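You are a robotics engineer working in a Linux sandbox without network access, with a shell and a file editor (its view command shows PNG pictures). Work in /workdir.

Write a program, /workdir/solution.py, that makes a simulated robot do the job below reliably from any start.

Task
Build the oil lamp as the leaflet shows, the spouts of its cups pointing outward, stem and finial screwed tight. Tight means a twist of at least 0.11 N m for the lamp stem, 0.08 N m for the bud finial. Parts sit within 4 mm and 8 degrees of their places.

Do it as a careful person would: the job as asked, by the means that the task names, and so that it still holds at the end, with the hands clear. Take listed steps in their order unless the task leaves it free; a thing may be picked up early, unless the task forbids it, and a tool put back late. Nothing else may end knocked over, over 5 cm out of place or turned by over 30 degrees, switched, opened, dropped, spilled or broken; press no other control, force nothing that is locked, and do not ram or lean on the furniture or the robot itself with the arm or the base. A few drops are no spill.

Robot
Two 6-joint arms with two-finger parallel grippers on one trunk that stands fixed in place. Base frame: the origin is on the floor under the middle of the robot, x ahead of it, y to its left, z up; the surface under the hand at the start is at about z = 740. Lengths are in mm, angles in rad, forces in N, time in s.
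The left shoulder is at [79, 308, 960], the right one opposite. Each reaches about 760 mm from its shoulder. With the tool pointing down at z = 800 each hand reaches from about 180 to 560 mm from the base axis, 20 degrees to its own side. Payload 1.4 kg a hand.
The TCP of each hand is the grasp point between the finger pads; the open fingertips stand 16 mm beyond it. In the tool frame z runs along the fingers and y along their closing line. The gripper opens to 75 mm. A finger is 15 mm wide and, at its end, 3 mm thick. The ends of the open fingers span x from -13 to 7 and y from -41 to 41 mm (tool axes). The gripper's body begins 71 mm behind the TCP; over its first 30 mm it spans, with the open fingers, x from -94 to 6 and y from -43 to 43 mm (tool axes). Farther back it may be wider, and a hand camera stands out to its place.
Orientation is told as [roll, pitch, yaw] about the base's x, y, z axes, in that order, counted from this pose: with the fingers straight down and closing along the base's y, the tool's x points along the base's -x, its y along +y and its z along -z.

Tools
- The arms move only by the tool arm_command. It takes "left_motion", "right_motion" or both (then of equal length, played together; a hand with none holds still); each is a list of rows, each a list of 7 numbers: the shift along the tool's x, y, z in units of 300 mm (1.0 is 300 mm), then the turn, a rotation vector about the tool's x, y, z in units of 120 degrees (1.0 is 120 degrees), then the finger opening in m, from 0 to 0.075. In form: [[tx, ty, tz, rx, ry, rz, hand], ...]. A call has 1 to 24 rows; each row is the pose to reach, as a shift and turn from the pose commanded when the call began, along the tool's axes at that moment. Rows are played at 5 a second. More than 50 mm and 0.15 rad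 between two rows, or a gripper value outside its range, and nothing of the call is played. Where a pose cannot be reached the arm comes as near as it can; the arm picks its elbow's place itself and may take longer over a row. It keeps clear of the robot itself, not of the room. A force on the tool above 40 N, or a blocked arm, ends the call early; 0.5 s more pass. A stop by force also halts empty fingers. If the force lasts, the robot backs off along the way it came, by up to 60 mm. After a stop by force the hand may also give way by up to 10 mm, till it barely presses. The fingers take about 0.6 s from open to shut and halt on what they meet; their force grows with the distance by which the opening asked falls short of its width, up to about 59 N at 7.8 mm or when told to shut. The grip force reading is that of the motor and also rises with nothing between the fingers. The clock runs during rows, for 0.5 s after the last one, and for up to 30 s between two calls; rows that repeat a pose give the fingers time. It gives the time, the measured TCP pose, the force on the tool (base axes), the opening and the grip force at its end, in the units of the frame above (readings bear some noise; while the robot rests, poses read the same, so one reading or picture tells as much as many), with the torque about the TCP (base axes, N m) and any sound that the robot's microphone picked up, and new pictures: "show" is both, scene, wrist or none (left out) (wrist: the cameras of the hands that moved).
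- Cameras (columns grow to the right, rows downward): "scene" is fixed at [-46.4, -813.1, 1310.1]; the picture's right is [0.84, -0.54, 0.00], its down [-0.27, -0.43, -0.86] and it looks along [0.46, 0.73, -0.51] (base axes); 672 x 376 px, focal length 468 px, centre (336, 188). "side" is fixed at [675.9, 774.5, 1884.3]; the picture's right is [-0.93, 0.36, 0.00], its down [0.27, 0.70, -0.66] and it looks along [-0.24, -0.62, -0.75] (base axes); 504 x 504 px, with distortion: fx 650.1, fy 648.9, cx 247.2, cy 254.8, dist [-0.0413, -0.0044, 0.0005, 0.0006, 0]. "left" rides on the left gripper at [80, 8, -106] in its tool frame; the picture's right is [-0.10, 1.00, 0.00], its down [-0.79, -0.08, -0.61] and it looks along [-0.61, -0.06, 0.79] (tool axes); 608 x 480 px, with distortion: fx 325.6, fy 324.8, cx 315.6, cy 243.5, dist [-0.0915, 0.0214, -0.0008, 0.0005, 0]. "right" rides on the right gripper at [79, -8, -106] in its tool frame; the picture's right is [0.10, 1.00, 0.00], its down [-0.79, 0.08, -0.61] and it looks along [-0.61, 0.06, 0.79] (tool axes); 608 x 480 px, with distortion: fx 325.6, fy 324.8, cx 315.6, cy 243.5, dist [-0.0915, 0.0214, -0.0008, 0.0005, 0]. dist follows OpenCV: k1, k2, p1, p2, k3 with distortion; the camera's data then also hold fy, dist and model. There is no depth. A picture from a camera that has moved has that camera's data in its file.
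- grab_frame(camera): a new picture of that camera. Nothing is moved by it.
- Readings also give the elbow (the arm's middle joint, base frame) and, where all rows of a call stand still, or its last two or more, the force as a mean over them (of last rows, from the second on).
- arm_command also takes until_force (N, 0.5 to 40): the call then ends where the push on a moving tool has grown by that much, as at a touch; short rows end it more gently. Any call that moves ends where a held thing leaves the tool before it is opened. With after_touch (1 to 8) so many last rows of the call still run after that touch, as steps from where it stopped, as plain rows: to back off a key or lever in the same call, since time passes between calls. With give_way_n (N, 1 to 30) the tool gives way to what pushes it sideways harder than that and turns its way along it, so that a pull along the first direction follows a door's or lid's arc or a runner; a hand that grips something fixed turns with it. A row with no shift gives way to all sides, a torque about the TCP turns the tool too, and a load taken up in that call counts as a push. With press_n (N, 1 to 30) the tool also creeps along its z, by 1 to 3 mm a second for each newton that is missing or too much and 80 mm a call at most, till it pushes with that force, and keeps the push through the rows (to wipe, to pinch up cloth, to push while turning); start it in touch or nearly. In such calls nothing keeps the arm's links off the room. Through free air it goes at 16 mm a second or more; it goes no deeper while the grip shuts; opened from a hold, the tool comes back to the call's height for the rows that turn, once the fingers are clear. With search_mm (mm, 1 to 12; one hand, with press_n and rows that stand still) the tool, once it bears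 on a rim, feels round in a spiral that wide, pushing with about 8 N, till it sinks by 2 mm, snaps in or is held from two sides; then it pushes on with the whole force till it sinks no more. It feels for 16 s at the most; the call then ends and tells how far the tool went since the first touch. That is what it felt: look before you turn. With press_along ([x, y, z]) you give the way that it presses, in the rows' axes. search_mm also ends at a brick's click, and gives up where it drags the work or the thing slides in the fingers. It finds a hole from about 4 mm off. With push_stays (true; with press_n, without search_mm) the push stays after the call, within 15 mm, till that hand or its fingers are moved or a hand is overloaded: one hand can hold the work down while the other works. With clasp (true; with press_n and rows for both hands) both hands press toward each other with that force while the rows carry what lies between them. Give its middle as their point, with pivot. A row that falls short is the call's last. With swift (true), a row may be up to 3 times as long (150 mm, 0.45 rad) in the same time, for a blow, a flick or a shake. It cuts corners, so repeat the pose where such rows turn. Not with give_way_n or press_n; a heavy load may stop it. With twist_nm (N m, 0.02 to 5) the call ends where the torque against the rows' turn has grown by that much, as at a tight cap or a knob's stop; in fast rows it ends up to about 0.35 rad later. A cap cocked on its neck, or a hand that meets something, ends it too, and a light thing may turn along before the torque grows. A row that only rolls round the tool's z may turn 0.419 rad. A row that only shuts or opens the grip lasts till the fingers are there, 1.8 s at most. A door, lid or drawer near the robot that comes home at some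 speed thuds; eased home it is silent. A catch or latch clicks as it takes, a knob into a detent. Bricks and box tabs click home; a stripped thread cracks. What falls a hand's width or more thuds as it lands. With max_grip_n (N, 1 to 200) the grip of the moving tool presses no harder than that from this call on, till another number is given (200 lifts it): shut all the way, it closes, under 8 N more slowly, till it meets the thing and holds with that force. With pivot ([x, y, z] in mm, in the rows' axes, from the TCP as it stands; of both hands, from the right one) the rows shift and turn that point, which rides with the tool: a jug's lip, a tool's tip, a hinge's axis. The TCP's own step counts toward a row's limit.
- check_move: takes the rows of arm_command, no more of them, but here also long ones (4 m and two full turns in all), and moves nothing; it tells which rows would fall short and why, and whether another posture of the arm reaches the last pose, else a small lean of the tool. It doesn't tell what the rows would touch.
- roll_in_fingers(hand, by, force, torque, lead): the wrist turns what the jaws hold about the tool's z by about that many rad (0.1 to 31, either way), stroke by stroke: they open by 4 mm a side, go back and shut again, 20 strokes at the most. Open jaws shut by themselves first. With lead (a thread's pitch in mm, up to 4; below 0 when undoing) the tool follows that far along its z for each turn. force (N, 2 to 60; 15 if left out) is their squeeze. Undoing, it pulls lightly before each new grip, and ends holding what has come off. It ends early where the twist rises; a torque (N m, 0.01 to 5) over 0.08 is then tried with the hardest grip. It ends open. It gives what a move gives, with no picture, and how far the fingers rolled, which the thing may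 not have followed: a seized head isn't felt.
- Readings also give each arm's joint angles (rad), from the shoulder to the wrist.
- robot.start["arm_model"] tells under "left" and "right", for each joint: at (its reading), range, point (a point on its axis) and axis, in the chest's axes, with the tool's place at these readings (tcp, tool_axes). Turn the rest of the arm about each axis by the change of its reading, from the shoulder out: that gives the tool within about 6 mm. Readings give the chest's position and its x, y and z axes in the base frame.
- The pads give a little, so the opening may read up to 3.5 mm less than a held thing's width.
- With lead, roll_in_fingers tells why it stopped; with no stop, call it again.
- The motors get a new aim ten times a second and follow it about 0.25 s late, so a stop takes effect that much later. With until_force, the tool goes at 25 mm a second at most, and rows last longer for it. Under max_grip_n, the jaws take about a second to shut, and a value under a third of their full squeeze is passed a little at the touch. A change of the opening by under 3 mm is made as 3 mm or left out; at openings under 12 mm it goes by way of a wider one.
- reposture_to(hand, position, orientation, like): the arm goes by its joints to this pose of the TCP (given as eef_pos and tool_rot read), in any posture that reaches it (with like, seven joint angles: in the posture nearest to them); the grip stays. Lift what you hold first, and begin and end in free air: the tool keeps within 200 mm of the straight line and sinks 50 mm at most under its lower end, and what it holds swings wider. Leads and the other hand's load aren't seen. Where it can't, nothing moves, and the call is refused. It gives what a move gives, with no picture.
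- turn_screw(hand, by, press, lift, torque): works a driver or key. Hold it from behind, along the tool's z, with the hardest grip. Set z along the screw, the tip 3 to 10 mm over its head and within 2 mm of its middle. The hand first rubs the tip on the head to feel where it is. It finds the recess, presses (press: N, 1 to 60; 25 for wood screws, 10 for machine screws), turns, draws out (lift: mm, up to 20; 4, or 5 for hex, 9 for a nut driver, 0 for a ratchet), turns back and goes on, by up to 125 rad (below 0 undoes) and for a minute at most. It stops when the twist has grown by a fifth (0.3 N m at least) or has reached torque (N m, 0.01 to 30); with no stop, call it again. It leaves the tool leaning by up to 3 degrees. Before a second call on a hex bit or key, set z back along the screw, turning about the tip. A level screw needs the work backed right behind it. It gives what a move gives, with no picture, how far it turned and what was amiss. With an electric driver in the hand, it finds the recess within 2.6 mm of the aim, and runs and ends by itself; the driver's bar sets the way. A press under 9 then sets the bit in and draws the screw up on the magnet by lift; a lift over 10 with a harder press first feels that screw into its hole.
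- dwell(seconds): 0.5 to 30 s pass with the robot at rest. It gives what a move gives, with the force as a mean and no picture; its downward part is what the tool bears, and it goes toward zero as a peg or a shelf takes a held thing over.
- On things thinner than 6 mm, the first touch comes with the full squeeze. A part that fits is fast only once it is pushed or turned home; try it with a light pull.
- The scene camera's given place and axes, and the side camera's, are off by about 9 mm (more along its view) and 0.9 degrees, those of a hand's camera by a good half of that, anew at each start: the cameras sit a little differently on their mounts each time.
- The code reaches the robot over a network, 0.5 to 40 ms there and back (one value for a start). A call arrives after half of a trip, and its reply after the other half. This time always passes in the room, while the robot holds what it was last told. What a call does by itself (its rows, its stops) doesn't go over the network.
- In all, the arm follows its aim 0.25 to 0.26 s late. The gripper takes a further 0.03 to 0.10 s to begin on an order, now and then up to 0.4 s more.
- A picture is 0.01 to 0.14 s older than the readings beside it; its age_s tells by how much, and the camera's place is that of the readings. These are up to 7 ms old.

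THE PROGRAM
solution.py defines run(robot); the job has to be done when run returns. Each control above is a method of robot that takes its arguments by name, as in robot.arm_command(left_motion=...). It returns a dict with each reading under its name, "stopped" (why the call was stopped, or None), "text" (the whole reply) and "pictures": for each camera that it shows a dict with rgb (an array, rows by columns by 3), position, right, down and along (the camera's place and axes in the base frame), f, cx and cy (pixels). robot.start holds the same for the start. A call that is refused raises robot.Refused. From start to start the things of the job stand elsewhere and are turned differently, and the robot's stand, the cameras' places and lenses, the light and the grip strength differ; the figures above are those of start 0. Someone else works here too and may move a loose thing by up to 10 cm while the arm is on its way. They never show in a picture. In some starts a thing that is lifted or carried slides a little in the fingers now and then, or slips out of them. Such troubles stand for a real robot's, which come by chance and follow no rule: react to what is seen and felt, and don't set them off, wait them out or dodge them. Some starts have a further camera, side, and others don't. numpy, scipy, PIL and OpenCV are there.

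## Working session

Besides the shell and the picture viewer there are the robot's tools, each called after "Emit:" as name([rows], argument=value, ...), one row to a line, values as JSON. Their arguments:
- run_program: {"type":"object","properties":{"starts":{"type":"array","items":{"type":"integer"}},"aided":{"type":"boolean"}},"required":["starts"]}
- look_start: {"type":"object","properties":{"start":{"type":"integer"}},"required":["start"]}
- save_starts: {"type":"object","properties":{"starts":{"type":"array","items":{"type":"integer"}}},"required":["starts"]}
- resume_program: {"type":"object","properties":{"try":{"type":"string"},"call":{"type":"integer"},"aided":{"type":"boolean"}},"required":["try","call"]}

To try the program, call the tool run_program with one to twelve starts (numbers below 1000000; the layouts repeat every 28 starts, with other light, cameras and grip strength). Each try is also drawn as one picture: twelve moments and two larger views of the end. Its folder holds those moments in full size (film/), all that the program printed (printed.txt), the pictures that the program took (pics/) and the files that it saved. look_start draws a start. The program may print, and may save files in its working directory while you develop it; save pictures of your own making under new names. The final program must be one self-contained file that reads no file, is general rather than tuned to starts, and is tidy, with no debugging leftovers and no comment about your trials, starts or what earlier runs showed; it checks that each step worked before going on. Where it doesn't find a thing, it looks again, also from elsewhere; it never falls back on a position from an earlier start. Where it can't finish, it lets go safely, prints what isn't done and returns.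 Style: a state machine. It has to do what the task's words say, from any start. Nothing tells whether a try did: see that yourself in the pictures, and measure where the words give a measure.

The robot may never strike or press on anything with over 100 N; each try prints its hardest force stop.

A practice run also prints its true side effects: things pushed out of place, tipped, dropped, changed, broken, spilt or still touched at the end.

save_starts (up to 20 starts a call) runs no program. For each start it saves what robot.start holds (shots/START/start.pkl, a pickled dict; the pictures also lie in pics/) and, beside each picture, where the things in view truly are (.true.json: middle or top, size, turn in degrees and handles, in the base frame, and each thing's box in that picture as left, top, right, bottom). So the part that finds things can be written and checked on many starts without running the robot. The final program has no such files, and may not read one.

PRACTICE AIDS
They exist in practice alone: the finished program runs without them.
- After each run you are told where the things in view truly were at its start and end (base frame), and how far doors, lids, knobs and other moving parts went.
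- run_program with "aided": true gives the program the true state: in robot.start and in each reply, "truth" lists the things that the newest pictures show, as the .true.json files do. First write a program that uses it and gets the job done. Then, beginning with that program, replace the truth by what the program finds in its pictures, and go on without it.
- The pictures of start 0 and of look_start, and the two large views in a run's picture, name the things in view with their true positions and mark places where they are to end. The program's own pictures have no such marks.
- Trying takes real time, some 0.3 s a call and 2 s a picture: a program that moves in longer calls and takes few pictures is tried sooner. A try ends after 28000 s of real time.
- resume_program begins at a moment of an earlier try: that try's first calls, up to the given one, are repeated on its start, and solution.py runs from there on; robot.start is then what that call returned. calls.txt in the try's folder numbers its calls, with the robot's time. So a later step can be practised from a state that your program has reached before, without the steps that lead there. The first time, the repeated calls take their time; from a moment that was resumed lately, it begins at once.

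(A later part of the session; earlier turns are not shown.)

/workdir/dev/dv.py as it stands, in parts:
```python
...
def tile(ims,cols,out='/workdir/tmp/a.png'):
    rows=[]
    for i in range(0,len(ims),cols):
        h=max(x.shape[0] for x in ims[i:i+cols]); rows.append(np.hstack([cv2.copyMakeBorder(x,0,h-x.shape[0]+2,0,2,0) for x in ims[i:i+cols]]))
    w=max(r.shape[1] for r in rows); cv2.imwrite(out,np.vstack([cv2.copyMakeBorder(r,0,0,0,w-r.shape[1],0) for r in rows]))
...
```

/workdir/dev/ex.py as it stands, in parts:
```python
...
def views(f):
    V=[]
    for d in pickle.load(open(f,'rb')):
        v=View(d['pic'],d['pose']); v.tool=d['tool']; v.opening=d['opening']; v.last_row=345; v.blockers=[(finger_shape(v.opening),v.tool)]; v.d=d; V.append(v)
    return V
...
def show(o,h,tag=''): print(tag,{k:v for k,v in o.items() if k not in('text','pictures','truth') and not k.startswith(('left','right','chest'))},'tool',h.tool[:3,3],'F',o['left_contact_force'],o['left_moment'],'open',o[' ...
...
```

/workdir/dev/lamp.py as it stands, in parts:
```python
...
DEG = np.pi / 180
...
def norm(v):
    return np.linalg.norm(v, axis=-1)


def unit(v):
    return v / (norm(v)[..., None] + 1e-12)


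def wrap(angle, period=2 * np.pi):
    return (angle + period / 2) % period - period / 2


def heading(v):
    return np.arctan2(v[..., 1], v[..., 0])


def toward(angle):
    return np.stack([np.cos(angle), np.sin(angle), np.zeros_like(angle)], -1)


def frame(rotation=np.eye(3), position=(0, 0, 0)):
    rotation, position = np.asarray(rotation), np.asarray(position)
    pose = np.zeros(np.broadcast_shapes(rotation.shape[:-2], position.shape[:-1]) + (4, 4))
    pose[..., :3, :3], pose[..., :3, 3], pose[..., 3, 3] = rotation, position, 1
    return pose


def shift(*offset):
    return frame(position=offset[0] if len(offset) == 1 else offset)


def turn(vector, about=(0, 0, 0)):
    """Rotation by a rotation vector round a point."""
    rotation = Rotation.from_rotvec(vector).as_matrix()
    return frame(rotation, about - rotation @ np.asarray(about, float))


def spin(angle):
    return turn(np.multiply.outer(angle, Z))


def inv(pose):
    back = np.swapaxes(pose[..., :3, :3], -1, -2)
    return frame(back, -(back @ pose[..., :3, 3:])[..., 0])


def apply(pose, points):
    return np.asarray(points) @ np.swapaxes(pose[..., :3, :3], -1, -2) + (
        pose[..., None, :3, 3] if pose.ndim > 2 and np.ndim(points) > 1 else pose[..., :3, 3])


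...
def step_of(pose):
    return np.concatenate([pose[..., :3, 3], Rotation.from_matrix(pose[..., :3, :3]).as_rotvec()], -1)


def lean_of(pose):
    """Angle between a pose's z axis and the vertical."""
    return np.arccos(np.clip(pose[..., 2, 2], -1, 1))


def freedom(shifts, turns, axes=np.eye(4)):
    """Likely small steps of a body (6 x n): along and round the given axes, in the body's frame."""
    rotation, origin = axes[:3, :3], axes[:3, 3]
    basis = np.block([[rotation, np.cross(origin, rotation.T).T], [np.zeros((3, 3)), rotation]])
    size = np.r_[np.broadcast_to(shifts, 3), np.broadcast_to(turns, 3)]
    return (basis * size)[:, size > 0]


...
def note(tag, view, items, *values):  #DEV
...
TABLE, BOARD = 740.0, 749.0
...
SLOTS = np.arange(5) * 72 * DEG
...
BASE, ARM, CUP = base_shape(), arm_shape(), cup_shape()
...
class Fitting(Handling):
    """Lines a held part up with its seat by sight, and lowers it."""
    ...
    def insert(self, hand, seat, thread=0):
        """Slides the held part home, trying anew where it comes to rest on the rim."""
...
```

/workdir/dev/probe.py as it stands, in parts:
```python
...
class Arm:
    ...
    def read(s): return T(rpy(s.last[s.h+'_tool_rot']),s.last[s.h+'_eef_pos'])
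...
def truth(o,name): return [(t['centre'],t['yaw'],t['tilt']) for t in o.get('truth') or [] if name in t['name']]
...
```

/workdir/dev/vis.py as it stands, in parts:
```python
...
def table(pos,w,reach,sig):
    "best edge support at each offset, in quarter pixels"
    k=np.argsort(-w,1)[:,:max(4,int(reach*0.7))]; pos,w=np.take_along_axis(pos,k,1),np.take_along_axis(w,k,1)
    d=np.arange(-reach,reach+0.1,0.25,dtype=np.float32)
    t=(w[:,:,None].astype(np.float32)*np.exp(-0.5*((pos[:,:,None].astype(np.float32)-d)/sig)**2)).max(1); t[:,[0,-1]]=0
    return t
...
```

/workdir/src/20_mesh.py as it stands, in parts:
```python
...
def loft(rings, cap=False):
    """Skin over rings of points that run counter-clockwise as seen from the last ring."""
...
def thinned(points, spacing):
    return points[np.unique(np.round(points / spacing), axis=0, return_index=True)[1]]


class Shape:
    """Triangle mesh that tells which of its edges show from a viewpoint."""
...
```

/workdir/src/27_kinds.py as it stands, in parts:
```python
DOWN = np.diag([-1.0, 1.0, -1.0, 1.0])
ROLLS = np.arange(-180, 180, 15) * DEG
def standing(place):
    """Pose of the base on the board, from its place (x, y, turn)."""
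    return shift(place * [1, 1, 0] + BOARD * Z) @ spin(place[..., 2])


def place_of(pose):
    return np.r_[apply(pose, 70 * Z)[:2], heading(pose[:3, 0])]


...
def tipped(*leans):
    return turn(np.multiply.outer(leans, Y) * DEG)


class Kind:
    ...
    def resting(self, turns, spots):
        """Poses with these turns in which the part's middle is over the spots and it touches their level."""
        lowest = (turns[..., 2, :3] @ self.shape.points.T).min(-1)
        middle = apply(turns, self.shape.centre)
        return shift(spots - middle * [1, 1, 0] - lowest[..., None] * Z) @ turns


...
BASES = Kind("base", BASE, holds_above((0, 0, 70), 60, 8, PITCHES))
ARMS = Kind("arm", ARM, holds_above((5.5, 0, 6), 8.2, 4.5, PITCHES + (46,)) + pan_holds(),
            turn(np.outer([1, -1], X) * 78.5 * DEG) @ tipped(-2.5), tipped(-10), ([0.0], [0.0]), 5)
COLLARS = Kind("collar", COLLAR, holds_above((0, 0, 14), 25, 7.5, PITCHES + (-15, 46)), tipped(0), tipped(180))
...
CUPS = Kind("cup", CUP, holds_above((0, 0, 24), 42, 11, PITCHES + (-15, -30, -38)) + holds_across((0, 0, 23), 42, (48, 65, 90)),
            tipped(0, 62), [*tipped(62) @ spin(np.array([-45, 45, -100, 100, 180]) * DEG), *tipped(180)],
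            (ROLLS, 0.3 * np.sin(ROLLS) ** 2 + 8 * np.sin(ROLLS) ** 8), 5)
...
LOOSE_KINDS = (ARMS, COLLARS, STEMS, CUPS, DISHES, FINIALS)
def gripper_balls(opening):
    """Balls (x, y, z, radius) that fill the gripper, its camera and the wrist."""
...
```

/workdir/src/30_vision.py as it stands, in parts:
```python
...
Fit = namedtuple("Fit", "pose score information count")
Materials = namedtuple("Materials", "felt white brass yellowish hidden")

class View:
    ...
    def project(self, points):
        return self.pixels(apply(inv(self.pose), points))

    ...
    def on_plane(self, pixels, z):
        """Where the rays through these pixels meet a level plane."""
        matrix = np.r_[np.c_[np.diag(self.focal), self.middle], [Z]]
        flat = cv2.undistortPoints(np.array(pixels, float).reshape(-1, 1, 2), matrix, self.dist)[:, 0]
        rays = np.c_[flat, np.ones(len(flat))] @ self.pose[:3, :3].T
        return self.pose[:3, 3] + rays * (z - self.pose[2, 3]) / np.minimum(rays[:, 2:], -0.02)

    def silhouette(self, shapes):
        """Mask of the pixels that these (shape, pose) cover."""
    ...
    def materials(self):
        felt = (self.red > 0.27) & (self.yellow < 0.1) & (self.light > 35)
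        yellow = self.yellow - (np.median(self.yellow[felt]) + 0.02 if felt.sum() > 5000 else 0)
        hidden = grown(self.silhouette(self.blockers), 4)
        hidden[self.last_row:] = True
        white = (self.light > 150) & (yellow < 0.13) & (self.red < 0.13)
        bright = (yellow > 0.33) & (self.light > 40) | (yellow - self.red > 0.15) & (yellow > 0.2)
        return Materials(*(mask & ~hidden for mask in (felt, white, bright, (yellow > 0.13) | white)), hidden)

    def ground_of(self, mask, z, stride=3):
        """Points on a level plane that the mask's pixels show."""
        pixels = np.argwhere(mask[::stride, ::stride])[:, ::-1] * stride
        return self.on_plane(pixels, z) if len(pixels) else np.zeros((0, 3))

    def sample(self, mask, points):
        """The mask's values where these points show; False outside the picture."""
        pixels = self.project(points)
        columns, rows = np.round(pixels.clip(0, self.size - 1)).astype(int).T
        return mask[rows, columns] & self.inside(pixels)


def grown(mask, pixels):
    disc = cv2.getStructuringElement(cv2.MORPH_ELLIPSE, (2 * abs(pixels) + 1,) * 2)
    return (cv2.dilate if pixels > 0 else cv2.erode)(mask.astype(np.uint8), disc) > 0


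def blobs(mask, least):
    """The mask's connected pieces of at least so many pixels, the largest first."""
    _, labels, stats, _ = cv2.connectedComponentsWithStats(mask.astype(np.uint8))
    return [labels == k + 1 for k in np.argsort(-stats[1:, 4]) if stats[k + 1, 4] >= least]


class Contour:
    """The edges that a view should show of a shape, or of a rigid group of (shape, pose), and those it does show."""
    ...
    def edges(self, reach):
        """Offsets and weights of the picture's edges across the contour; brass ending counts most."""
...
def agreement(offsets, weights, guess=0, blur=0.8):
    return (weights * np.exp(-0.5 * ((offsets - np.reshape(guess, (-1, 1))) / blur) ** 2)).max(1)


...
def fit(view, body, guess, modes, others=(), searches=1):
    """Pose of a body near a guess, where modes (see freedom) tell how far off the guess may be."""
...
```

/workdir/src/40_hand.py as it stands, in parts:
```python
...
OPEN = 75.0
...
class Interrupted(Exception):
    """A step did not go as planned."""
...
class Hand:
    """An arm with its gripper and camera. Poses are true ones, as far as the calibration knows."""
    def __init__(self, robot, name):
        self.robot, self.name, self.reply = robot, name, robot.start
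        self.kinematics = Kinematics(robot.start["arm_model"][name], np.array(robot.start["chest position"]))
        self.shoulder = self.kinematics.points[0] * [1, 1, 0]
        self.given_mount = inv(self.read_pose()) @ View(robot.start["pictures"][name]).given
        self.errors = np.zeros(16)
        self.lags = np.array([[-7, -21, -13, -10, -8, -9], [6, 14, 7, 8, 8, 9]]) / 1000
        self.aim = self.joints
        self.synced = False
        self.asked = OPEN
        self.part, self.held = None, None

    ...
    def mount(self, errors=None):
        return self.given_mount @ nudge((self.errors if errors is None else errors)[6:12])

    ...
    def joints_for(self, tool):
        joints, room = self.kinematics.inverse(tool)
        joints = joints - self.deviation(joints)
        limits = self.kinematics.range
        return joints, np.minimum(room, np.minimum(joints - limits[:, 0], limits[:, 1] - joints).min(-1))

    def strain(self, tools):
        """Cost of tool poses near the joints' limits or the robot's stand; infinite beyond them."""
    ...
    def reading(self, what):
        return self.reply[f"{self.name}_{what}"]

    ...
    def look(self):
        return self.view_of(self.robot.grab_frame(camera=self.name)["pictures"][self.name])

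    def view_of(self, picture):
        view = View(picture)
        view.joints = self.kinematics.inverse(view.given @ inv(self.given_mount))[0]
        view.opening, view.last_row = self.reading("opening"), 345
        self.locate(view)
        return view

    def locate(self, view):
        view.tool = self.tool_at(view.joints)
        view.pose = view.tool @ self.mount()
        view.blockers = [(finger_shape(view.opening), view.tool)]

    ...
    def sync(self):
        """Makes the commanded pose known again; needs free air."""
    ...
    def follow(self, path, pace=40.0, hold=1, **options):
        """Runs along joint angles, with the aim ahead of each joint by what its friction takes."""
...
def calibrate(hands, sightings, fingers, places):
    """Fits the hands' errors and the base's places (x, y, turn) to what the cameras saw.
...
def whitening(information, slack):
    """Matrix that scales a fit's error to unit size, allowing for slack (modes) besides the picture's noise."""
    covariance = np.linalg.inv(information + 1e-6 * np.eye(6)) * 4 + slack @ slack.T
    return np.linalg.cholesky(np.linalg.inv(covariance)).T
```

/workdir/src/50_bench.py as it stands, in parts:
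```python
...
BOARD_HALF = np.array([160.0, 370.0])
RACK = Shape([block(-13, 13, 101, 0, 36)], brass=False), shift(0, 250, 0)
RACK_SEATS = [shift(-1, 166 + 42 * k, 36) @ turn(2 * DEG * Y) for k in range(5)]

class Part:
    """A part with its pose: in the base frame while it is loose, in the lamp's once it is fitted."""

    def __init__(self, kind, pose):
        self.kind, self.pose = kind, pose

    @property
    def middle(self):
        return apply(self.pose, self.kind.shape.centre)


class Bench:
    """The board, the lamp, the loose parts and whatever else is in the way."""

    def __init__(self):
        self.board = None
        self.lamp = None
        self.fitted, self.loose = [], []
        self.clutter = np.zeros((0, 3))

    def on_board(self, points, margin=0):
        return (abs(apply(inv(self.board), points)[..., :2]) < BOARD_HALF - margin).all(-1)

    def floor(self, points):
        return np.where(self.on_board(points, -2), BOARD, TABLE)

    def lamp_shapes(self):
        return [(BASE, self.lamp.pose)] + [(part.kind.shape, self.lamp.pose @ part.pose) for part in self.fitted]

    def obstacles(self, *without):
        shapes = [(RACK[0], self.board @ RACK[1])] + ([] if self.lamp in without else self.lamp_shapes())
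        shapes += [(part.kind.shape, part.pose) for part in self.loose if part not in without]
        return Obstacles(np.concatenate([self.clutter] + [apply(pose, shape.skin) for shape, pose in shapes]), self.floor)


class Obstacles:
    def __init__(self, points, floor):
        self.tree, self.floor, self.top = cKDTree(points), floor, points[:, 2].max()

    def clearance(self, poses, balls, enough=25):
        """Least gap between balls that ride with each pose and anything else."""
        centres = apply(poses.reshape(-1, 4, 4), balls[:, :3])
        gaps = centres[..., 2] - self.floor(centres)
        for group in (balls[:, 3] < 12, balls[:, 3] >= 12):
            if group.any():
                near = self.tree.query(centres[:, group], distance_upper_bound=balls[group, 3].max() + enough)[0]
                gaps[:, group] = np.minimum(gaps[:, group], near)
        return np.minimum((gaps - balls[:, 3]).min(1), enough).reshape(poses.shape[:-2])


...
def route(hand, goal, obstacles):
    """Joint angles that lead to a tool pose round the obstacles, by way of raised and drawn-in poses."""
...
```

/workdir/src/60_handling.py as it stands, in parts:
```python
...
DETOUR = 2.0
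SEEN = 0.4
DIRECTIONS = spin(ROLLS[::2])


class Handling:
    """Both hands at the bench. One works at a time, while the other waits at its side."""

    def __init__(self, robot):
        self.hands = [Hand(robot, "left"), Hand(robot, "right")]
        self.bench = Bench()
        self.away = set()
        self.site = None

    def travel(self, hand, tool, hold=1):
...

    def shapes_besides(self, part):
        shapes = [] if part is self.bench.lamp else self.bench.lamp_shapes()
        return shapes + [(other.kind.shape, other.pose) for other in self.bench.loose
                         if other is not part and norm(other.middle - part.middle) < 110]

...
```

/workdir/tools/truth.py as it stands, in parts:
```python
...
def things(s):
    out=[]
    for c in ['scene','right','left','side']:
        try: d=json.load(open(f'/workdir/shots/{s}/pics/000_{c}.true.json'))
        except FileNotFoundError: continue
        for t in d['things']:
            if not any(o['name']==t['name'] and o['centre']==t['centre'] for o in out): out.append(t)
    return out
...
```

View /workdir/tmp/a.png

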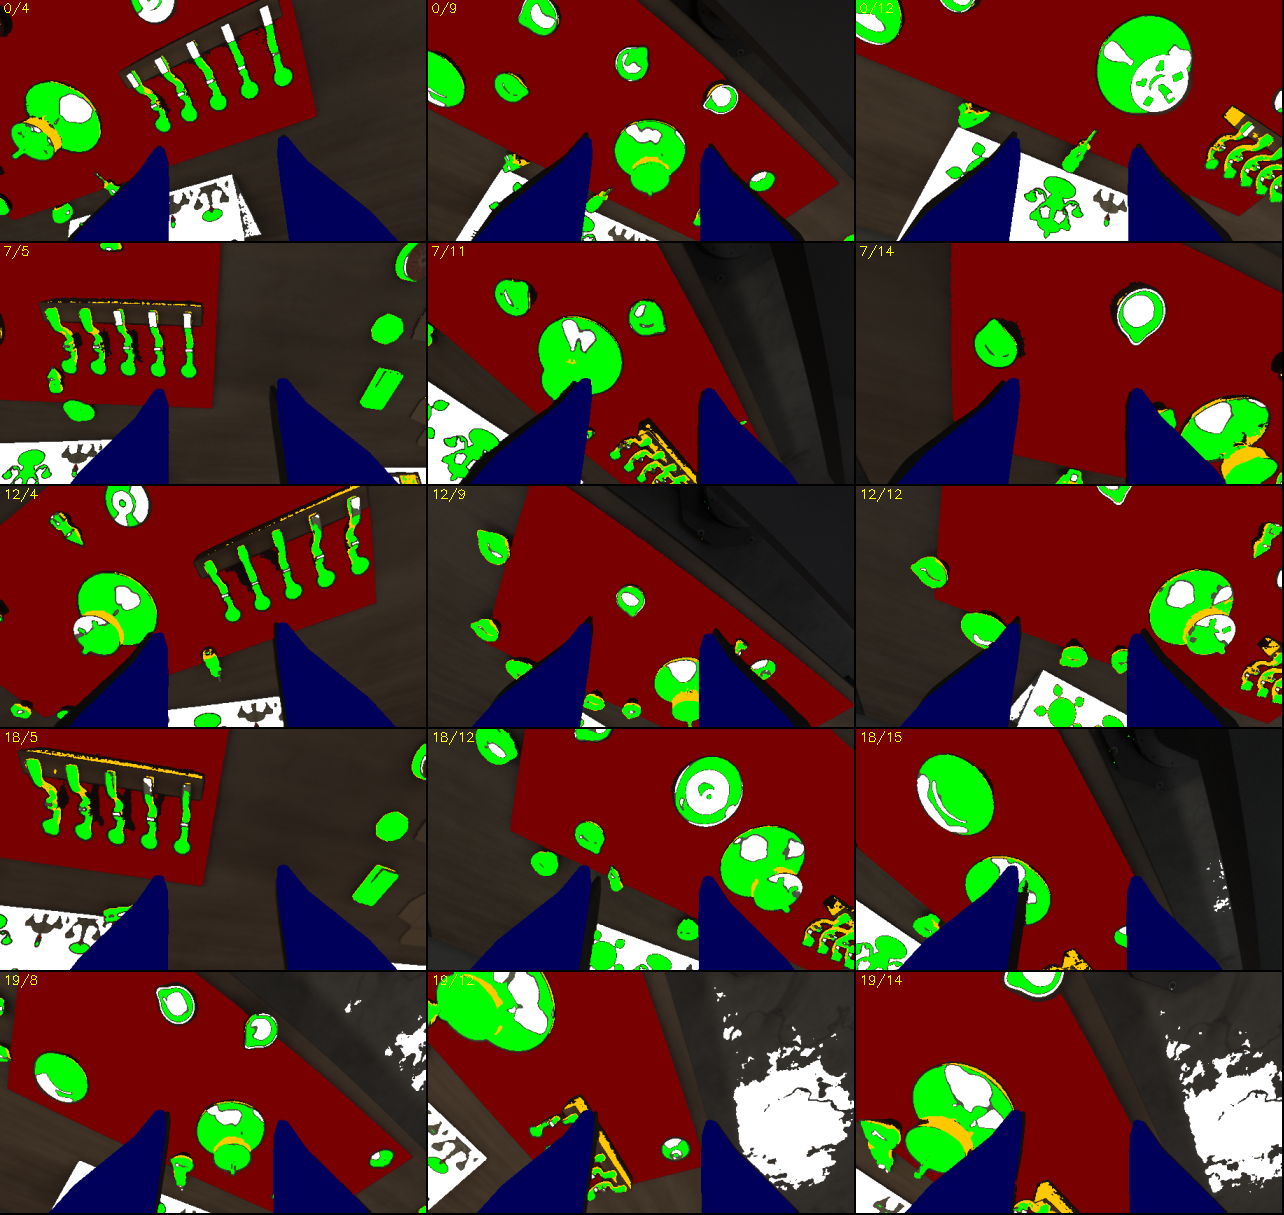

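```bash
cd /workdir && python - <<'E'
p='src/27_kinds.py'; s=open(p).read()
s=s.replace("turn(np.outer([1, -1], X) * 78.5 * DEG) @ tipped(-2.5)","tipped(-2.5) @ turn(np.outer([1, -1], X) * 78.5 * DEG)")
open(p,'w').write(s)
p='src/30_vision.py'; s=open(p).read()
s=s.replace('''        white = (self.light > 150) & (yellow < 0.13) & (self.red < 0.13)
        bright = (yellow > 0.33) & (self.light > 40) | (yellow - self.red > 0.15) & (yellow > 0.2)
        return Materials(*(mask & ~hidden for mask in (felt, white, bright, (yellow > 0.13) | white)), hidden)
''','''        white = (self.light > 150) & (yellow < 0.13) & (self.red < 0.13)
        brass = ((yellow > 0.33) | (yellow - self.red > 0.15) & (yellow > 0.2)) & (self.light > 40)
        metal = grown(grown(brass | (self.light > 190) & (self.red < 0.1), 2), -2)
        return Materials(*(mask & ~hidden for mask in (felt, white, metal)), hidden)
''')
s=s.replace('"felt white brass yellowish hidden"','"felt white metal hidden"')
s+='''
def overlay(view, points, spacing, poses, evidence, blob):
    """Slides the outline of points, in each pose, to where it covers the most evidence round a blob.

    Gives the poses, moved level, and the evidence that each covers.
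    """
    middles = apply(poses, points.mean(0))
    cell = 1.25 * spacing * view.focal[0] / apply(inv(view.pose), middles[0])[2]
    pixels, centres = view.project(apply(poses, points)), view.project(middles)
    reach = int(abs(pixels - centres[:, None]).max() / cell) + 1
    field = np.pad(cv2.resize(evidence, None, fx=1 / cell, fy=1 / cell, interpolation=cv2.INTER_AREA), reach + 2)
    left, top, width, height = (np.array(cv2.boundingRect(blob.astype(np.uint8))) / cell).astype(int)
    field = field[top:top + height + 2 * reach + 5, left:left + width + 2 * reach + 5]
    moved, merits = [], []
    for pose, middle, cells in zip(poses, middles, np.round((pixels - centres[:, None]) / cell).astype(int) + reach):
        outline = np.zeros((2 * reach + 1,) * 2, np.float32)
        outline[cells[:, 1], cells[:, 0]] = 1
        _, merit, _, place = cv2.minMaxLoc(cv2.matchTemplate(field, outline, cv2.TM_CCORR))
        moved.append(shift(view.on_plane((np.add(place, [left, top]) - 1.5) * cell, middle[2])[0] - middle) @ pose)
        merits.append(merit * cell ** 2)
    return np.array(moved), np.array(merits)

'''
open(p,'w').write(s)

p='src/50_bench.py'; s=open(p).read()
a=s.index('class Part:'); b=s.index('class Obstacles')
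s=s[:a]+'''class Part:
    """A part with its pose: in the base frame while it is loose, in the lamp's once it is fitted."""

    def __init__(self, kind, pose, merit=0.0):
        self.kind, self.pose, self.merit = kind, pose, merit

    @property
    def middle(self):
        return apply(self.pose, self.kind.shape.centre)


class Bench:
    """The board with its rack, the leaflet, the lamp and the loose parts."""

    def __init__(self):
        self.board = self.lamp = self.leaflet = None
        self.fitted, self.loose = [], []

    def on_board(self, points, margin=0):
        return (abs(apply(inv(self.board), points)[..., :2]) < BOARD_HALF - margin).all(-1)

    def floor(self, points):
        return BOARD if self.board is None else np.where(self.on_board(points, -2), BOARD, TABLE)

    def lamp_body(self):
        return [(BASE, np.eye(4))] + [(part.kind.shape, part.pose) for part in self.fitted]

    def lamp_shapes(self):
        return [(shape, self.lamp.pose @ pose) for shape, pose in self.lamp_body()] if self.lamp else []

    def furniture(self):
        rack = [] if self.board is None else [(RACK[0], self.board @ RACK[1])]
        return rack + [self.leaflet] * bool(self.leaflet)

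    def shapes(self, *without):
        return self.furniture() + ([] if self.lamp in without else self.lamp_shapes()) + [
            (part.kind.shape, part.pose) for part in self.loose if part not in without]

    def obstacles(self, *without):
        points = [apply(pose, shape.skin) for shape, pose in self.shapes(*without)]
        return Obstacles(np.concatenate([np.zeros((1, 3)), *points]), self.floor)


'''+s[b:]
s=s.replace("self.tree, self.floor, self.top = cKDTree(points), floor, points[:, 2].max()","self.tree, self.floor = cKDTree(points), floor")
open(p,'w').write(s)

p='src/60_handling.py'; s=open(p).read()
a=s.index('class Handling:'); b=s.index('    def shapes_besides')
s=s[:a]+'''class Handling(Looking):
    """Takes parts up, and lays them elsewhere till a hand can hold them as their fitting needs."""

'''+s[b:]
s=s.replace("SEEN = 0.4\nDIRECTIONS = spin(ROLLS[::2])\n","")
open(p,'w').write(s)
E
cat > src/55_looking.py <<'E'


# ---------------------------------------------------------------------------------------------
# Finding things
# ---------------------------------------------------------------------------------------------

SEEN = 0.4
CLOSE = 310.0
DIRECTIONS = spin(ROLLS[::2])


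def upright_freedom(pose, middle, shifts, turns):
    """Likely small steps of a body along and round the base's axes."""
    return freedom(shifts, turns, shift(middle) @ frame(pose[:3, :3].T))


def turned_best(view, shape, pose, others):
    """The turn of a nearly round shape about its own axis that agrees best with the picture."""
    poses = pose @ spin(ROLLS)
    contours = [Contour(view, shape, each, others) for each in poses]
    return poses[np.argmax([(agreement(*c.edges(4), 0, 1.3) - 0.3).sum() if len(c) else -np.inf for c in contours])]


def find_board(views, lamp):
    """Pose of the board, from the felt that the views show round the lamp."""
    felt = np.concatenate([view.ground_of(blob, BOARD) for view in views for blob in blobs(view.materials.felt, 3000)])
    felt = thinned(felt[norm(felt - lamp) < 520], 4)
    turns = spin(heading(lamp) + np.arange(-45, 45, 0.25) * DEG)
    widths = np.diff(np.percentile(turns[:, :3, 0] @ felt[::5].T, [0.5, 99.5], axis=1), axis=0)[0]
    axes = turns[widths.argmin()]
    low, high = np.percentile(apply(inv(axes), felt)[:, :2], [0.3, 99.7], axis=0)
    free = np.maximum(BOARD_HALF - (high - low) / 2 - 8, 0)
    middle = np.clip(apply(inv(axes), lamp)[:2], (low + high) / 2 - free, (low + high) / 2 + free)
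    return axes @ shift(*middle, BOARD)


def find_leaflet(views, board):
    """The leaflet as (shape, pose): a sheet that leans back from the line where its paper meets the table."""
    paper = []
    for view in views:
        for blob in blobs(view.materials.white, 500):
            points = apply(inv(board), view.ground_of(blob, TABLE))
            points = thinned(points[(abs(points[:, :2] - [290, 0]) < [170, 450]).all(1)], 8)
            paper += [points] * (len(points) > 60)
    if not paper:
        return None
    paper = thinned(np.concatenate(paper), 4)
    turns = spin(np.arange(-40, 41) * DEG)
    depths = turns[:, :3, 0] @ paper.T
    fronts = np.percentile(depths, 0.4, axis=1)
    best = (depths < fronts[:, None] + 20).sum(1).argmax()
    along = (paper @ turns[best, :3, 1])[depths[best] < fronts[best] + 20]
    low, high = np.percentile(along, [1, 99])
    half = max(high - low, 2 * LEAFLET_WIDTH - (high - low) - 30) / 2 + 8
    edge = np.linspace([0, -half, 0], [0, half, 0], 12)
    sheet = loft([np.r_[edge[::-1], edge + 2 * X] + z * Z for z in np.linspace(0, 360, 10)])
    return (Shape([sheet], brass=False),
            board @ turns[best] @ shift(fronts[best] - 2, (low + high) / 2, TABLE - BOARD) @ turn(LEAFLET_LEAN * Y))


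class Looking:
    """Both hands at the bench. One works at a time, while the other waits at its side."""

    def __init__(self, robot):
        self.hands = [Hand(robot, "left"), Hand(robot, "right")]
        self.bench = Bench()
        self.away = set()
        self.views, self.sightings, self.fingers, self.places = [], [], [], []

    def travel(self, hand, tool, hold=1):
        for other in self.hands:
            if other is not hand:
                self.park(other)
        self.away.discard(hand)
        hand.sync()
        hand.follow(route(hand, tool, self.bench.obstacles()), hold=hold)
        self.check_grip(hand)

    def park(self, hand):
        if hand not in self.away:
            side = np.sign(hand.shoulder[1])
            hand.sync()
            pose = shift(hand.shoulder + [130, 215 * side, 1000]) @ spin(side * 55 * DEG) @ DOWN
            hand.follow(route(hand, pose, self.bench.obstacles()), hold=0)
            self.away.add(hand)

    def check_grip(self, hand):
        if hand.part and hand.reading("opening") < 0.5 * hand.width:
            raise Interrupted(f"the {hand.part.kind.name} has slipped out of the fingers")

    def look_from(self, hand, tool):
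        hand.asked = OPEN
        self.travel(hand, tool)
        return hand.look()

    def outlooks(self, hand, targets, ranges, yaws, pitches, lowest=875):
        """Tool poses in free air from which the camera sees one of the targets."""
        targets = np.reshape(targets, (-1, 1, 1, 1, 3))
        azimuth = heading(targets - hand.shoulder)
        turns = turn(-toward(azimuth + np.pi / 2) * np.reshape(pitches, (-1, 1)) * DEG) @ spin(
            azimuth + np.reshape(yaws, (-1, 1)) * DEG) @ DOWN
        camera = turns @ hand.mount()
        ray = unit(camera[..., :3, 2] - 0.3 * camera[..., :3, 1])
        tools = (shift(targets - camera[..., :3, 3] - ray * np.reshape(ranges, (-1, 1, 1, 1))) @ turns).reshape(-1, 4, 4)
        tools = tools[(tools[:, 2, 3] > lowest) & (hand.strain(tools) < 1.5)]
        return tools[self.bench.obstacles().clearance(tools, gripper_balls(OPEN)[::2], 40) > 35]

    # The lamp, which also serves to calibrate the arms

    def spot_lamp(self, view):
        """Best match of the lamp anywhere in a view."""
        body, materials = self.bench.lamp_body(), view.materials
        points = np.concatenate([apply(pose, shape.skin) for shape, pose in body])
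        uneven = len(self.bench.fitted) and any(sum(p.kind is kind for p in self.bench.fitted) % 5 for kind in (ARMS, CUPS))
        turns = np.arange(0, 360 if uneven else 72, 9 if self.bench.fitted else 24) * DEG
        best = Fit(None, 0, None, 0)
        for blob in blobs(materials.metal, 1500)[:3]:
            if materials.felt[grown(blob, 6) & ~grown(blob, 3)].mean() > 0.35:
                middle = view.ground_of(blob, BOARD + 30).mean(0)
                poses = standing(np.c_[np.tile(middle[:2], (len(turns), 1)), turns])
                evidence = np.where(blob, 1, -0.7 * ~(materials.metal | materials.hidden)).astype(np.float32)
                for _ in range(2):
                    poses, merits = overlay(view, points, 4, poses, evidence, blob)
                for pose in poses[np.argsort(-merits)[:3]]:
                    found = fit(view, body, pose, freedom([5, 5, 7], [0.035, 0.035, 0.12], shift(0, 0, 40)), searches=3)
                    if found.count > 120 and found.score > best.score:
                        best = found
        return best

    def see_fingers(self, hand, view):
        """Measures the camera's seat by the fingers, which stand still in its pictures."""
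        if sum(who is hand for who, _, _ in self.fingers) < 3:
            (shape, tool), view.blockers = view.blockers[0], []
            found = fit(view, shape, tool, freedom([4, 4, 6], 0.6 * DEG, hand.mount()), searches=2)
            note("fingers", None, [], hand.name, found.score, step_of(inv(hand.given_mount) @ inv(found.pose) @ view.pose))  #DEV
            if found.score > 0.55:
                self.fingers.append((hand, inv(view.pose) @ found.pose, whitening(found.information, freedom(0.3, 0.2 * DEG))))
                self.places = calibrate(self.hands, self.sightings, self.fingers, self.places)
            hand.locate(view)

    def find_base(self):
        """Looks from ever wider round the front of the robot till the base shows."""
        for x, y in ((450, -60), (450, 60), (400, -330), (400, 330), (600, -200), (600, 200), (250, -560), (250, 560)):
            hand = self.hands[int(y < 0)]
            tools = self.outlooks(hand, (x, y, BOARD), (330, 380, 430), (-30, 0, 30), (0, 12, 24), 930)
            view = self.look_from(hand, tools[np.argmin(hand.strain(tools) + lean_of(tools @ DOWN))])
            self.see_fingers(hand, view)
            self.views.append(view)
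            found = self.spot_lamp(view)
            note("base?", view, [(BASE, found.pose)] * (found.pose is not None), found.score, found.count)  #DEV
            if found.score > 0.45:
                self.bench.lamp = Part(BASES, standing(place_of(found.pose)))
                return hand
        raise Interrupted("the base is nowhere to be seen")

    def sight_base(self, hand, view, sure):
        """Adds a view of the base to the calibration."""
        lamp = self.bench.lamp
        found = fit(view, BASE, lamp.pose, freedom(3.5, 0.015, shift(0, 0, 50)), searches=2)
        if not sure or found.score < 0.45:
            found = max(found, self.spot_lamp(view), key=lambda each: each.score)
        note("base", view, [(BASE, found.pose)], hand.name, found.score, found.count, step_of(inv(lamp.pose) @ found.pose))  #DEV
        if found.score > 0.45 and found.count > 120:
            twist = heading((inv(lamp.pose) @ found.pose)[:3, 0])
            unturn = spin(wrap(twist, SLOTS[1]) - twist)
            pose, axes = found.pose @ unturn, np.kron(np.eye(2), unturn[:3, :3])
            if norm(pose[:2, 3] - lamp.pose[:2, 3]) > (15 if sure else 50):
                self.places.append(place_of(pose))
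            white = whitening(axes.T @ found.information @ axes, freedom(0.5, 0.15 * DEG, inv(pose) @ view.tool))
            self.sightings.append((hand, len(self.places) - 1, view.joints, inv(view.pose) @ pose, white))
            self.places = calibrate(self.hands, self.sightings, self.fingers, self.places)
            lamp.pose = standing(self.places[-1])

    def calibrate_hand(self, hand, count):
        """Looks at the base in postures that differ as much as they can."""
        tried = [sighting[2] for sighting in self.sightings if sighting[0] is hand]
        known = len(tried)
        for _ in range(count + 4):
            seen = sum(sighting[0] is hand for sighting in self.sightings)
            if seen >= known + count:
                break
            tools = self.outlooks(hand, apply(self.bench.lamp.pose, 45 * Z), (200, 240, 290, 350, 430, 520),
                                  np.arange(-100, 101, 20), (-12, 0, 12, 24, 36), 905)
            if not len(tools):
                break
            joints = hand.joints_for(tools)[0]
            novelty = norm((joints[:, None] - (tried or [hand.joints + 9])) * [1.5, 1, 1, 1, 1, 0.5]).min(1)
            distance = norm((tools @ hand.mount())[:, :3, 3] - self.bench.lamp.middle)
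            merit = np.minimum(novelty, 1.2) - distance / 330 - 0.1 * norm(joints - hand.joints) - 0.2 * hand.strain(tools)
            view = self.look_from(hand, tools[merit.argmax()])
            tried.append(view.joints)
            self.see_fingers(hand, view)
            self.sight_base(hand, view, seen >= 3)
            self.views.append(view)
        note("errors", None, [], hand.name, hand.errors[:6].tolist() and (hand.errors[:6] / DEG).round(2).tolist(), hand.errors[6:12], (hand.errors[12:] / DEG), self.places[-1] / [1, 1, DEG])  #DEV

    # The board and the loose parts

    def map_furniture(self):
        for view in self.views:
            view.hand.locate(view)
        self.bench.board = find_board(self.views, standing(self.places[0])[:3, 3])
        self.bench.leaflet = find_leaflet(self.views, self.bench.board)

    def missing(self, kind):
        known = self.bench.fitted + self.bench.loose + [hand.part for hand in self.hands if hand.part]
        return kind.count - sum(part.kind is kind for part in known)

    def judge(self, view, kind, guess, others, doubt=3.0, tilt=0.03):
        """Fits a part; its merit tells how well its edges and its metal show."""
        modes = upright_freedom(guess, kind.shape.centre, [doubt, doubt, 3], [tilt, tilt, max(tilt, 0.12)])
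        found = fit(view, kind.shape, guess, modes, others, 2)
        if kind is CUPS and found.score > SEEN - 0.1:
            found = fit(view, CUP, turned_best(view, CUP, found.pose, others), modes / 3, others, 0)
        points = apply(found.pose, kind.shape.skin)
        shown = view.sample(~view.materials.hidden, points).mean()
        metal = view.sample(view.materials.metal, points).mean() / max(shown, 0.7)
        return Part(kind, found.pose, found.score * min(metal / 0.7, 1) * (found.count > 25))

    def recognise(self, view, blob, unknown, others, any_way):
        """The part that explains a blob best; any_way also tries turns in which it could not rest on its own."""
        materials, guesses = view.materials, []
        evidence = np.where(blob, 1, np.where(materials.felt, -1, -0.5) * ~unknown).astype(np.float32)
        spot = view.ground_of(blob, BOARD + 12, 1).mean(0)
        spot[2] = self.bench.floor(spot)
        for kind in LOOSE_KINDS:
            if sum(part.kind is kind for part in self.bench.fitted) < kind.count:
                turns = (spin(ROLLS[::1 + (kind is CUPS)])[:, None] @ np.r_[kind.rests, kind.falls]).reshape(-1, 4, 4)
                if any_way and self.missing(kind) > 0:
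                    turns = np.r_[turns, frame(Rotation.random(1200 if kind is ARMS else 250, 1).as_matrix())]
                if kind.round:
                    turns = turns[np.unique(np.round(8 * turns[:, :3, 2]), axis=0, return_index=True)[1]]
                poses, merits = overlay(view, kind.shape.fine_skin, 2, kind.resting(turns, spot), evidence, blob)
                guesses += [(merits[k], kind, poses[k]) for k in np.argsort(-merits)[:12 if any_way else 3]]
        guesses.sort(key=lambda guess: -guess[0])
        best, most = None, -np.inf
        for cover, kind, pose in guesses[:20 if any_way else 7]:
            if cover > 0.6 * guesses[0][0]:
                level = (self.bench.floor(apply(pose, kind.shape.skin)) == spot[2]).all()
                for tilt in (0.03,) if level and not any_way else (0.03, 0.2):
                    part = self.judge(view, kind, pose, others, tilt=tilt)
                    mask = view.silhouette([(kind.shape, part.pose)])
                    merit = part.merit + 0.5 * (evidence * mask).sum() / blob.sum() - 0.1 * tilt
                    if merit > most:
                        best, most = part, merit
        return best

    def enlist(self, part):
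        """Adds a loose part to the known ones; of too many of a kind the least sure is dropped."""
        loose = self.bench.loose
        loose.append(part)
        if self.missing(part.kind) < 0:
            loose.remove(min((other for other in loose if other.kind is part.kind), key=lambda other: other.merit))

    def scan(self, view, any_way=False):
        """Brings the loose parts up to date with a view; gives the masks of what it hides and of unexplained metal."""
        bench, materials, eye = self.bench, view.materials, view.pose[:3, 3]
        hidden = materials.hidden | grown(view.silhouette(bench.lamp_shapes() + bench.furniture()), 4)
        for part in list(bench.loose):
            points = apply(part.pose, part.kind.shape.skin)
            shown = view.sample(~hidden, points).mean()
            if shown > 0.5 and view.sample(grown(materials.metal, 3) & ~hidden, points).mean() < 0.35 * shown:
                note("gone", view, [(part.kind.shape, part.pose)], part.kind.name, part.middle)  #DEV
                bench.loose.remove(part)
        for seat in bench.board @ RACK_SEATS if self.missing(ARMS) > 0 else []:
            middle = apply(seat, ARM.centre)
            if norm(middle - eye) < CLOSE + 40 and all(norm(part.middle - middle) > 18 for part in bench.loose):
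                part = self.judge(view, ARMS, seat, bench.shapes(), 4)
                note("rack", view, [(ARM, part.pose)], part.merit, step_of(inv(seat) @ part.pose))  #DEV
                if part.merit > SEEN:
                    self.enlist(part)
        rest = grown(grown(materials.metal & ~hidden, -1), 1)
        for blob in blobs(rest, 60):
            for _ in range(3):
                known = grown(view.silhouette([(part.kind.shape, part.pose) for part in bench.loose]), 4)
                rest &= ~known
                piece = (blobs(blob & rest, 60) or [None])[0]
                if piece is None:
                    break
                spot = view.ground_of(piece, BOARD + 12, 1).mean(0)
                area = piece.sum() * (apply(inv(view.pose), spot)[2] / view.focal[0]) ** 2
                beside = any(norm(part.middle - spot) < part.kind.shape.radius + 4 for part in bench.loose)
                if area < (260 if beside else 110) or not self.in_region(spot):
                    rest &= ~piece
                    continue
                cut = np.pad(materials.hidden[2:-2, 2:-2], 2, constant_values=True)[grown(piece, 3) & ~piece].mean()
                if norm(spot - eye) > CLOSE or cut > 0.15:
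                    break
                part = self.recognise(view, piece, hidden | known, bench.shapes(), any_way)
                if part: note("part", view, [(part.kind.shape, part.pose)], part.kind.name, part.merit, part.middle, lean_of(part.pose) / DEG, heading(part.pose[:3, 0]) / DEG, area)  #DEV
                if not part or part.merit < SEEN:
                    break
                self.enlist(part)
        return hidden, rest

    def in_region(self, points):
        local = apply(inv(self.bench.board), points)
        return (abs(local[..., :2] - [50, 0]) < [240, 480]).all(-1)

    def explore(self, near=None, looks=24):
        """Looks over the bench, first round a given place, till all parts are known."""
        cells = apply(self.bench.board, np.mgrid[-175:286:15, -470:471:15, 12:13].reshape(3, -1).T)
        doubts = np.ones(len(cells)) if near is None else 0.05 + 20 * np.exp(-(norm((cells - near)[:, :2]) / 90) ** 2)
        tries, metal = np.zeros(len(cells)), np.zeros(len(cells), bool)
        targets = apply(self.bench.board, np.mgrid[-130:231:90, -420:421:105, 12:13].reshape(3, -1).T)
        choices = [(hand, tool) for hand in self.hands
                   for tool in self.outlooks(hand, targets, (215, 260, 330), (-70, -25, 25, 70), (-8, 8, 24))]
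        sides = np.array([self.hands.index(hand) for hand, _ in choices])
        seen = apply(inv(np.array([tool @ hand.mount() for hand, tool in choices])), cells).astype(np.float32)
        across, down, distances = abs(seen[..., 0] / seen[..., 2]), seen[..., 1] / seen[..., 2], norm(seen)
        shows = (seen[..., 2] > 0) & (down > -0.66) & (across < 0.8) & ((down < -0.25) | (down < 0.2) & (across < 0.2))
        lamp = cKDTree(np.concatenate([apply(pose, shape.skin) for shape, pose in self.bench.lamp_shapes()])[::3])
        behind = np.flatnonzero(norm((cells - self.bench.lamp.middle)[:, :2]) < 190)
        eyes = np.array([(tool @ hand.mount())[:3, 3] for hand, tool in choices])[:, None]
        for part in (0.15, 0.25, 0.35):
            shows[:, behind] &= lamp.query(cells[behind] + part * (eyes - cells[behind]), distance_upper_bound=16)[0] > 16
        for _ in range(looks):
            if not any(self.missing(kind) > 0 for kind in LOOSE_KINDS):
                break
            sharp = np.clip((CLOSE - 15 - distances) / 50, 0, 1.5)
            gains = (shows * np.where(metal, sharp, 0.4 * (distances < 450) + 0.4 * sharp)) @ doubts
            gains *= np.where([hand in self.away for hand in self.hands], 0.4, 1)[sides]
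            best = gains.argmax()
            if gains[best] < 0.3:
                break
            view = self.look_from(*choices[best])
            if near is None:
                self.views.append(view)
                self.map_furniture()
            hidden, rest = self.scan(view, (tries[shows[best] & metal] >= 2).any())
            shown = view.sample(~hidden, cells) & (distances[best] < 450)
            found = view.sample(grown(rest, 5), cells)
            tries += shows[best]
            metal = found | metal & ~shown
            doubts = np.where(found, 40 * 0.4 ** tries, np.where(shown, 0, np.where(shows[best], 0.3, 1) * doubts))
            shows[best] = False
            note("explored", view, self.bench.shapes(), choices[best][0].name, gains[best], doubts.sum(), metal.sum(), [self.missing(kind) for kind in LOOSE_KINDS])  #DEV
E
python - <<'E'
p='/workdir/src/40_hand.py'; s=open(p).read()
s=s.replace('view.opening, view.last_row = self.reading("opening"), 345','view.hand, view.opening, view.last_row = self, self.reading("opening"), 345')
s=s.replace("self.part, self.held = None, None","self.part = self.held = self.width = None")
open(p,'w').write(s)
p='/workdir/src/50_bench.py'; s=open(p).read()
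s=s.replace("RACK = Shape(","LEAFLET_WIDTH, LEAFLET_LEAN = 430.0, 24 * DEG\nRACK = Shape(")
open(p,'w').write(s)
E
python tools/build.py
cat >> dev/ex.py <<'E'
def compare(w,s):
    import truth
    T=truth.things(s%28); L=list(w.bench.loose); key={'arm':'lamp arm','cup':'oil cup','collar':'locking collar','dish':'top dish','stem':'lamp stem','finial':'bud finial'}
    for p in sorted(L,key=lambda p:p.kind.name):
        t=min((t for t in T if t['name']==key[p.kind.name]),key=lambda t:norm(p.middle-t['centre']),default=None)
        if t: print('CMP',p.kind.name,f'{p.merit:.2f}',p.middle.round(),'off',(p.middle-t['centre']).round(),'lean',round(lean_of(p.pose)/DEG),t['tilt'],'yaw',round(heading(p.pose[:3,0])/DEG),t['yaw'])
    print('CMP missing',[w.missing(k) for k in LOOSE_KINDS],'board',place_of(w.bench.board)/[1,1,DEG],'base',w.places[-1]/[1,1,DEG],[t['centre'] for t in T if 'base' in t['name']])
E
cat > solution.py <<'E'
import sys,traceback; sys.path.insert(0,'/workdir/dev')
from ex import *
def run(robot):
    sys.stdout=open('out.txt','w',buffering=1); t0=time.time()
    w=Fitting(robot); h=w.find_base(); w.places=[place_of(w.bench.lamp.pose)]
    for hand in sorted(w.hands,key=lambda x:x is not h): w.calibrate_hand(hand,7)
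    w.map_furniture(); print('T',time.time()-t0); w.explore(); print('T',time.time()-t0,w.bench.leaflet and (w.bench.leaflet[1][:3,3],np.ptp(w.bench.leaflet[0].points[:,1])))
    compare(w,int(os.getcwd().split('start')[-1]))
E
```

```text
(no output)
```

Emit:
run_program(starts=[0,18], aided=true)

```text
start 0: the program crashed; ended at 0 s after 0 calls; force stops 0; side effects: none; picture: runs/031_start0/film.png
truly, at the start (base frame, mm): lamp arm middle [404.0, 234.0, 780.0], turned 0.0 degrees; oil cup middle [233.0, -79.0, 762.0], turned -35.0 degrees; lamp arm middle [404.0, 192.0, 780.0], turned 0.0 degrees; oil cup middle [538.0, -293.0, 754.0], turned 128.0 degrees; lamp arm middle [404.0, 150.0, 780.0], turned 0.0 degrees; oil cup middle [286.0, -332.0, 762.0], turned -45.0 degrees; lamp arm middle [404.0, 108.0, 780.0], turned 0.0 degrees; oil cup middle [263.0, -208.0, 762.0], turned 173.0 degrees; lamp arm middle [404.0, 66.0, 780.0], turned 0.0 degrees; oil cup middle [391.0, -331.0, 762.0], turned 112.0 degrees; locking collar middle [301.0, 123.0, 757.0], turned 175.0 degrees; top dish middle [453.0, -438.0, 761.0], turned -117.0 degrees; lamp stem middle [521.0, -118.0, 758.0], turned -89.0 degrees; bud finial middle [349.0, -474.0, 758.0], turned -115.0 degrees; oil lamp base middle [375.0, -100.0, 805.0], turned -90.0 degrees; red pill case middle [280.0, 525.0, 749.0], turned 90.0 degrees
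truly, at the end (base frame, mm): lamp arm middle [404.0, 234.0, 780.0], turned 0.0 degrees; oil cup middle [233.0, -79.0, 762.0], turned -35.0 degrees; lamp arm middle [404.0, 192.0, 780.0], turned 0.0 degrees; oil cup middle [538.0, -293.0, 754.0], turned 128.0 degrees; lamp arm middle [404.0, 150.0, 780.0], turned 0.0 degrees; oil cup middle [286.0, -332.0, 762.0], turned -45.0 degrees; lamp arm middle [404.0, 108.0, 780.0], turned 0.0 degrees; oil cup middle [263.0, -208.0, 762.0], turned 173.0 degrees; lamp arm middle [404.0, 66.0, 780.0], turned 0.0 degrees; oil cup middle [391.0, -331.0, 762.0], turned 112.0 degrees; locking collar middle [301.0, 123.0, 757.0], turned 175.0 degrees; top dish middle [453.0, -438.0, 761.0], turned -117.0 degrees; lamp stem middle [521.0, -118.0, 758.0], turned -89.0 degrees; bud finial middle [349.0, -474.0, 758.0], turned -115.0 degrees; oil lamp base middle [375.0, -100.0, 805.0], turned -90.0 degrees; red pill case middle [280.0, 525.0, 749.0], turned 90.0 degrees
Traceback (most recent call last):
  File "solution.py", line 5, in run
    w=Fitting(robot); h=w.find_base(); w.places=[place_of(w.bench.lamp.pose)]
                        ~~~~~~~~~~~^^
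  File "/workdir/dev/lamp.py", line 1146, in find_base
    tools = self.outlooks(hand, (x, y, BOARD), (330, 380, 430), (-30, 0, 30), (0, 12, 24), 930)
  File "/workdir/dev/lamp.py", line 1101, in outlooks
    turns = turn(-toward(azimuth + np.pi / 2) * np.reshape(pitches, (-1, 1)) * DEG) @ spin(
            ~~~~^^^^^^^^^^^^^^^^^^^^^^^^^^^^^^^^^^^^^^^^^^^^^^^^^^^^^^^^^^^^^^^^^^^
  File "/workdir/dev/lamp.py", line 59, in turn
    rotation = Rotation.from_rotvec(vector).as_matrix()
               ~~~~~~~~~~~~~~~~~~~~^^^^^^^^
  File "scipy/spatial/transform/_rotation.pyx", line 1280, in scipy.spatial.transform._rotation.Rotation.from_rotvec
ValueError: Expected `rot_vec` to have shape (3,) or (N, 3), got (1, 1, 1, 3, 3)

start 18: the program crashed; ended at 0 s after 0 calls; force stops 0; side effects: none; picture: runs/031_start18/film.png
truly, at the start (base frame, mm): lamp arm middle [454.0, 334.0, 780.0], turned 0.0 degrees; oil cup middle [454.0, -392.0, 753.0], turned 97.0 degrees; lamp arm middle [454.0, 292.0, 780.0], turned 0.0 degrees; oil cup middle [508.0, -244.0, 762.0], turned 46.0 degrees; lamp arm middle [454.0, 250.0, 780.0], turned 0.0 degrees; oil cup middle [376.0, -289.0, 762.0], turned -23.0 degrees; lamp arm middle [454.0, 208.0, 780.0], turned 0.0 degrees; oil cup middle [597.0, -18.0, 753.0], turned -161.0 degrees; lamp arm middle [454.0, 166.0, 780.0], turned 0.0 degrees; oil cup middle [591.0, -299.0, 753.0], turned 167.0 degrees; locking collar middle [305.0, 163.0, 757.0], turned -127.0 degrees; top dish middle [381.0, -134.0, 761.0], turned -85.0 degrees; lamp stem middle [653.0, 242.0, 752.0], turned 26.0 degrees; bud finial middle [560.0, -189.0, 760.0], turned -51.0 degrees; red pill case middle [330.0, 625.0, 749.0], turned 90.0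 degrees; brass paperweight middle [420.0, 625.0, 748.0], turned 100.0 degrees
truly, at the end (base frame, mm): lamp arm middle [454.0, 334.0, 780.0], turned 0.0 degrees; oil cup middle [454.0, -392.0, 753.0], turned 97.0 degrees; lamp arm middle [454.0, 292.0, 780.0], turned 0.0 degrees; oil cup middle [508.0, -244.0, 762.0], turned 46.0 degrees; lamp arm middle [454.0, 250.0, 780.0], turned 0.0 degrees; oil cup middle [376.0, -289.0, 762.0], turned -23.0 degrees; lamp arm middle [454.0, 208.0, 780.0], turned 0.0 degrees; oil cup middle [597.0, -18.0, 753.0], turned -161.0 degrees; lamp arm middle [454.0, 166.0, 780.0], turned 0.0 degrees; oil cup middle [591.0, -299.0, 753.0], turned 167.0 degrees; locking collar middle [305.0, 163.0, 757.0], turned -127.0 degrees; top dish middle [381.0, -134.0, 761.0], turned -85.0 degrees; lamp stem middle [653.0, 242.0, 752.0], turned 26.0 degrees; bud finial middle [560.0, -189.0, 760.0], turned -51.0 degrees; red pill case middle [330.0, 625.0, 749.0], turned 90.0 degrees; brass paperweight middle [420.0, 625.0, 748.0], turned 100.0 degrees
Traceback (most recent call last):
  File "solution.py", line 5, in run
    w=Fitting(robot); h=w.find_base(); w.places=[place_of(w.bench.lamp.pose)]
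                        ~~~~~~~~~~~^^
  File "/workdir/dev/lamp.py", line 1146, in find_base
    tools = self.outlooks(hand, (x, y, BOARD), (330, 380, 430), (-30, 0, 30), (0, 12, 24), 930)
  File "/workdir/dev/lamp.py", line 1101, in outlooks
    turns = turn(-toward(azimuth + np.pi / 2) * np.reshape(pitches, (-1, 1)) * DEG) @ spin(
            ~~~~^^^^^^^^^^^^^^^^^^^^^^^^^^^^^^^^^^^^^^^^^^^^^^^^^^^^^^^^^^^^^^^^^^^
  File "/workdir/dev/lamp.py", line 59, in turn
    rotation = Rotation.from_rotvec(vector).as_matrix()
               ~~~~~~~~~~~~~~~~~~~~^^^^^^^^
  File "scipy/spatial/transform/_rotation.pyx", line 1280, in scipy.spatial.transform._rotation.Rotation.from_rotvec
ValueError: Expected `rot_vec` to have shape (3,) or (N, 3), got (1, 1, 1, 3, 3)
```

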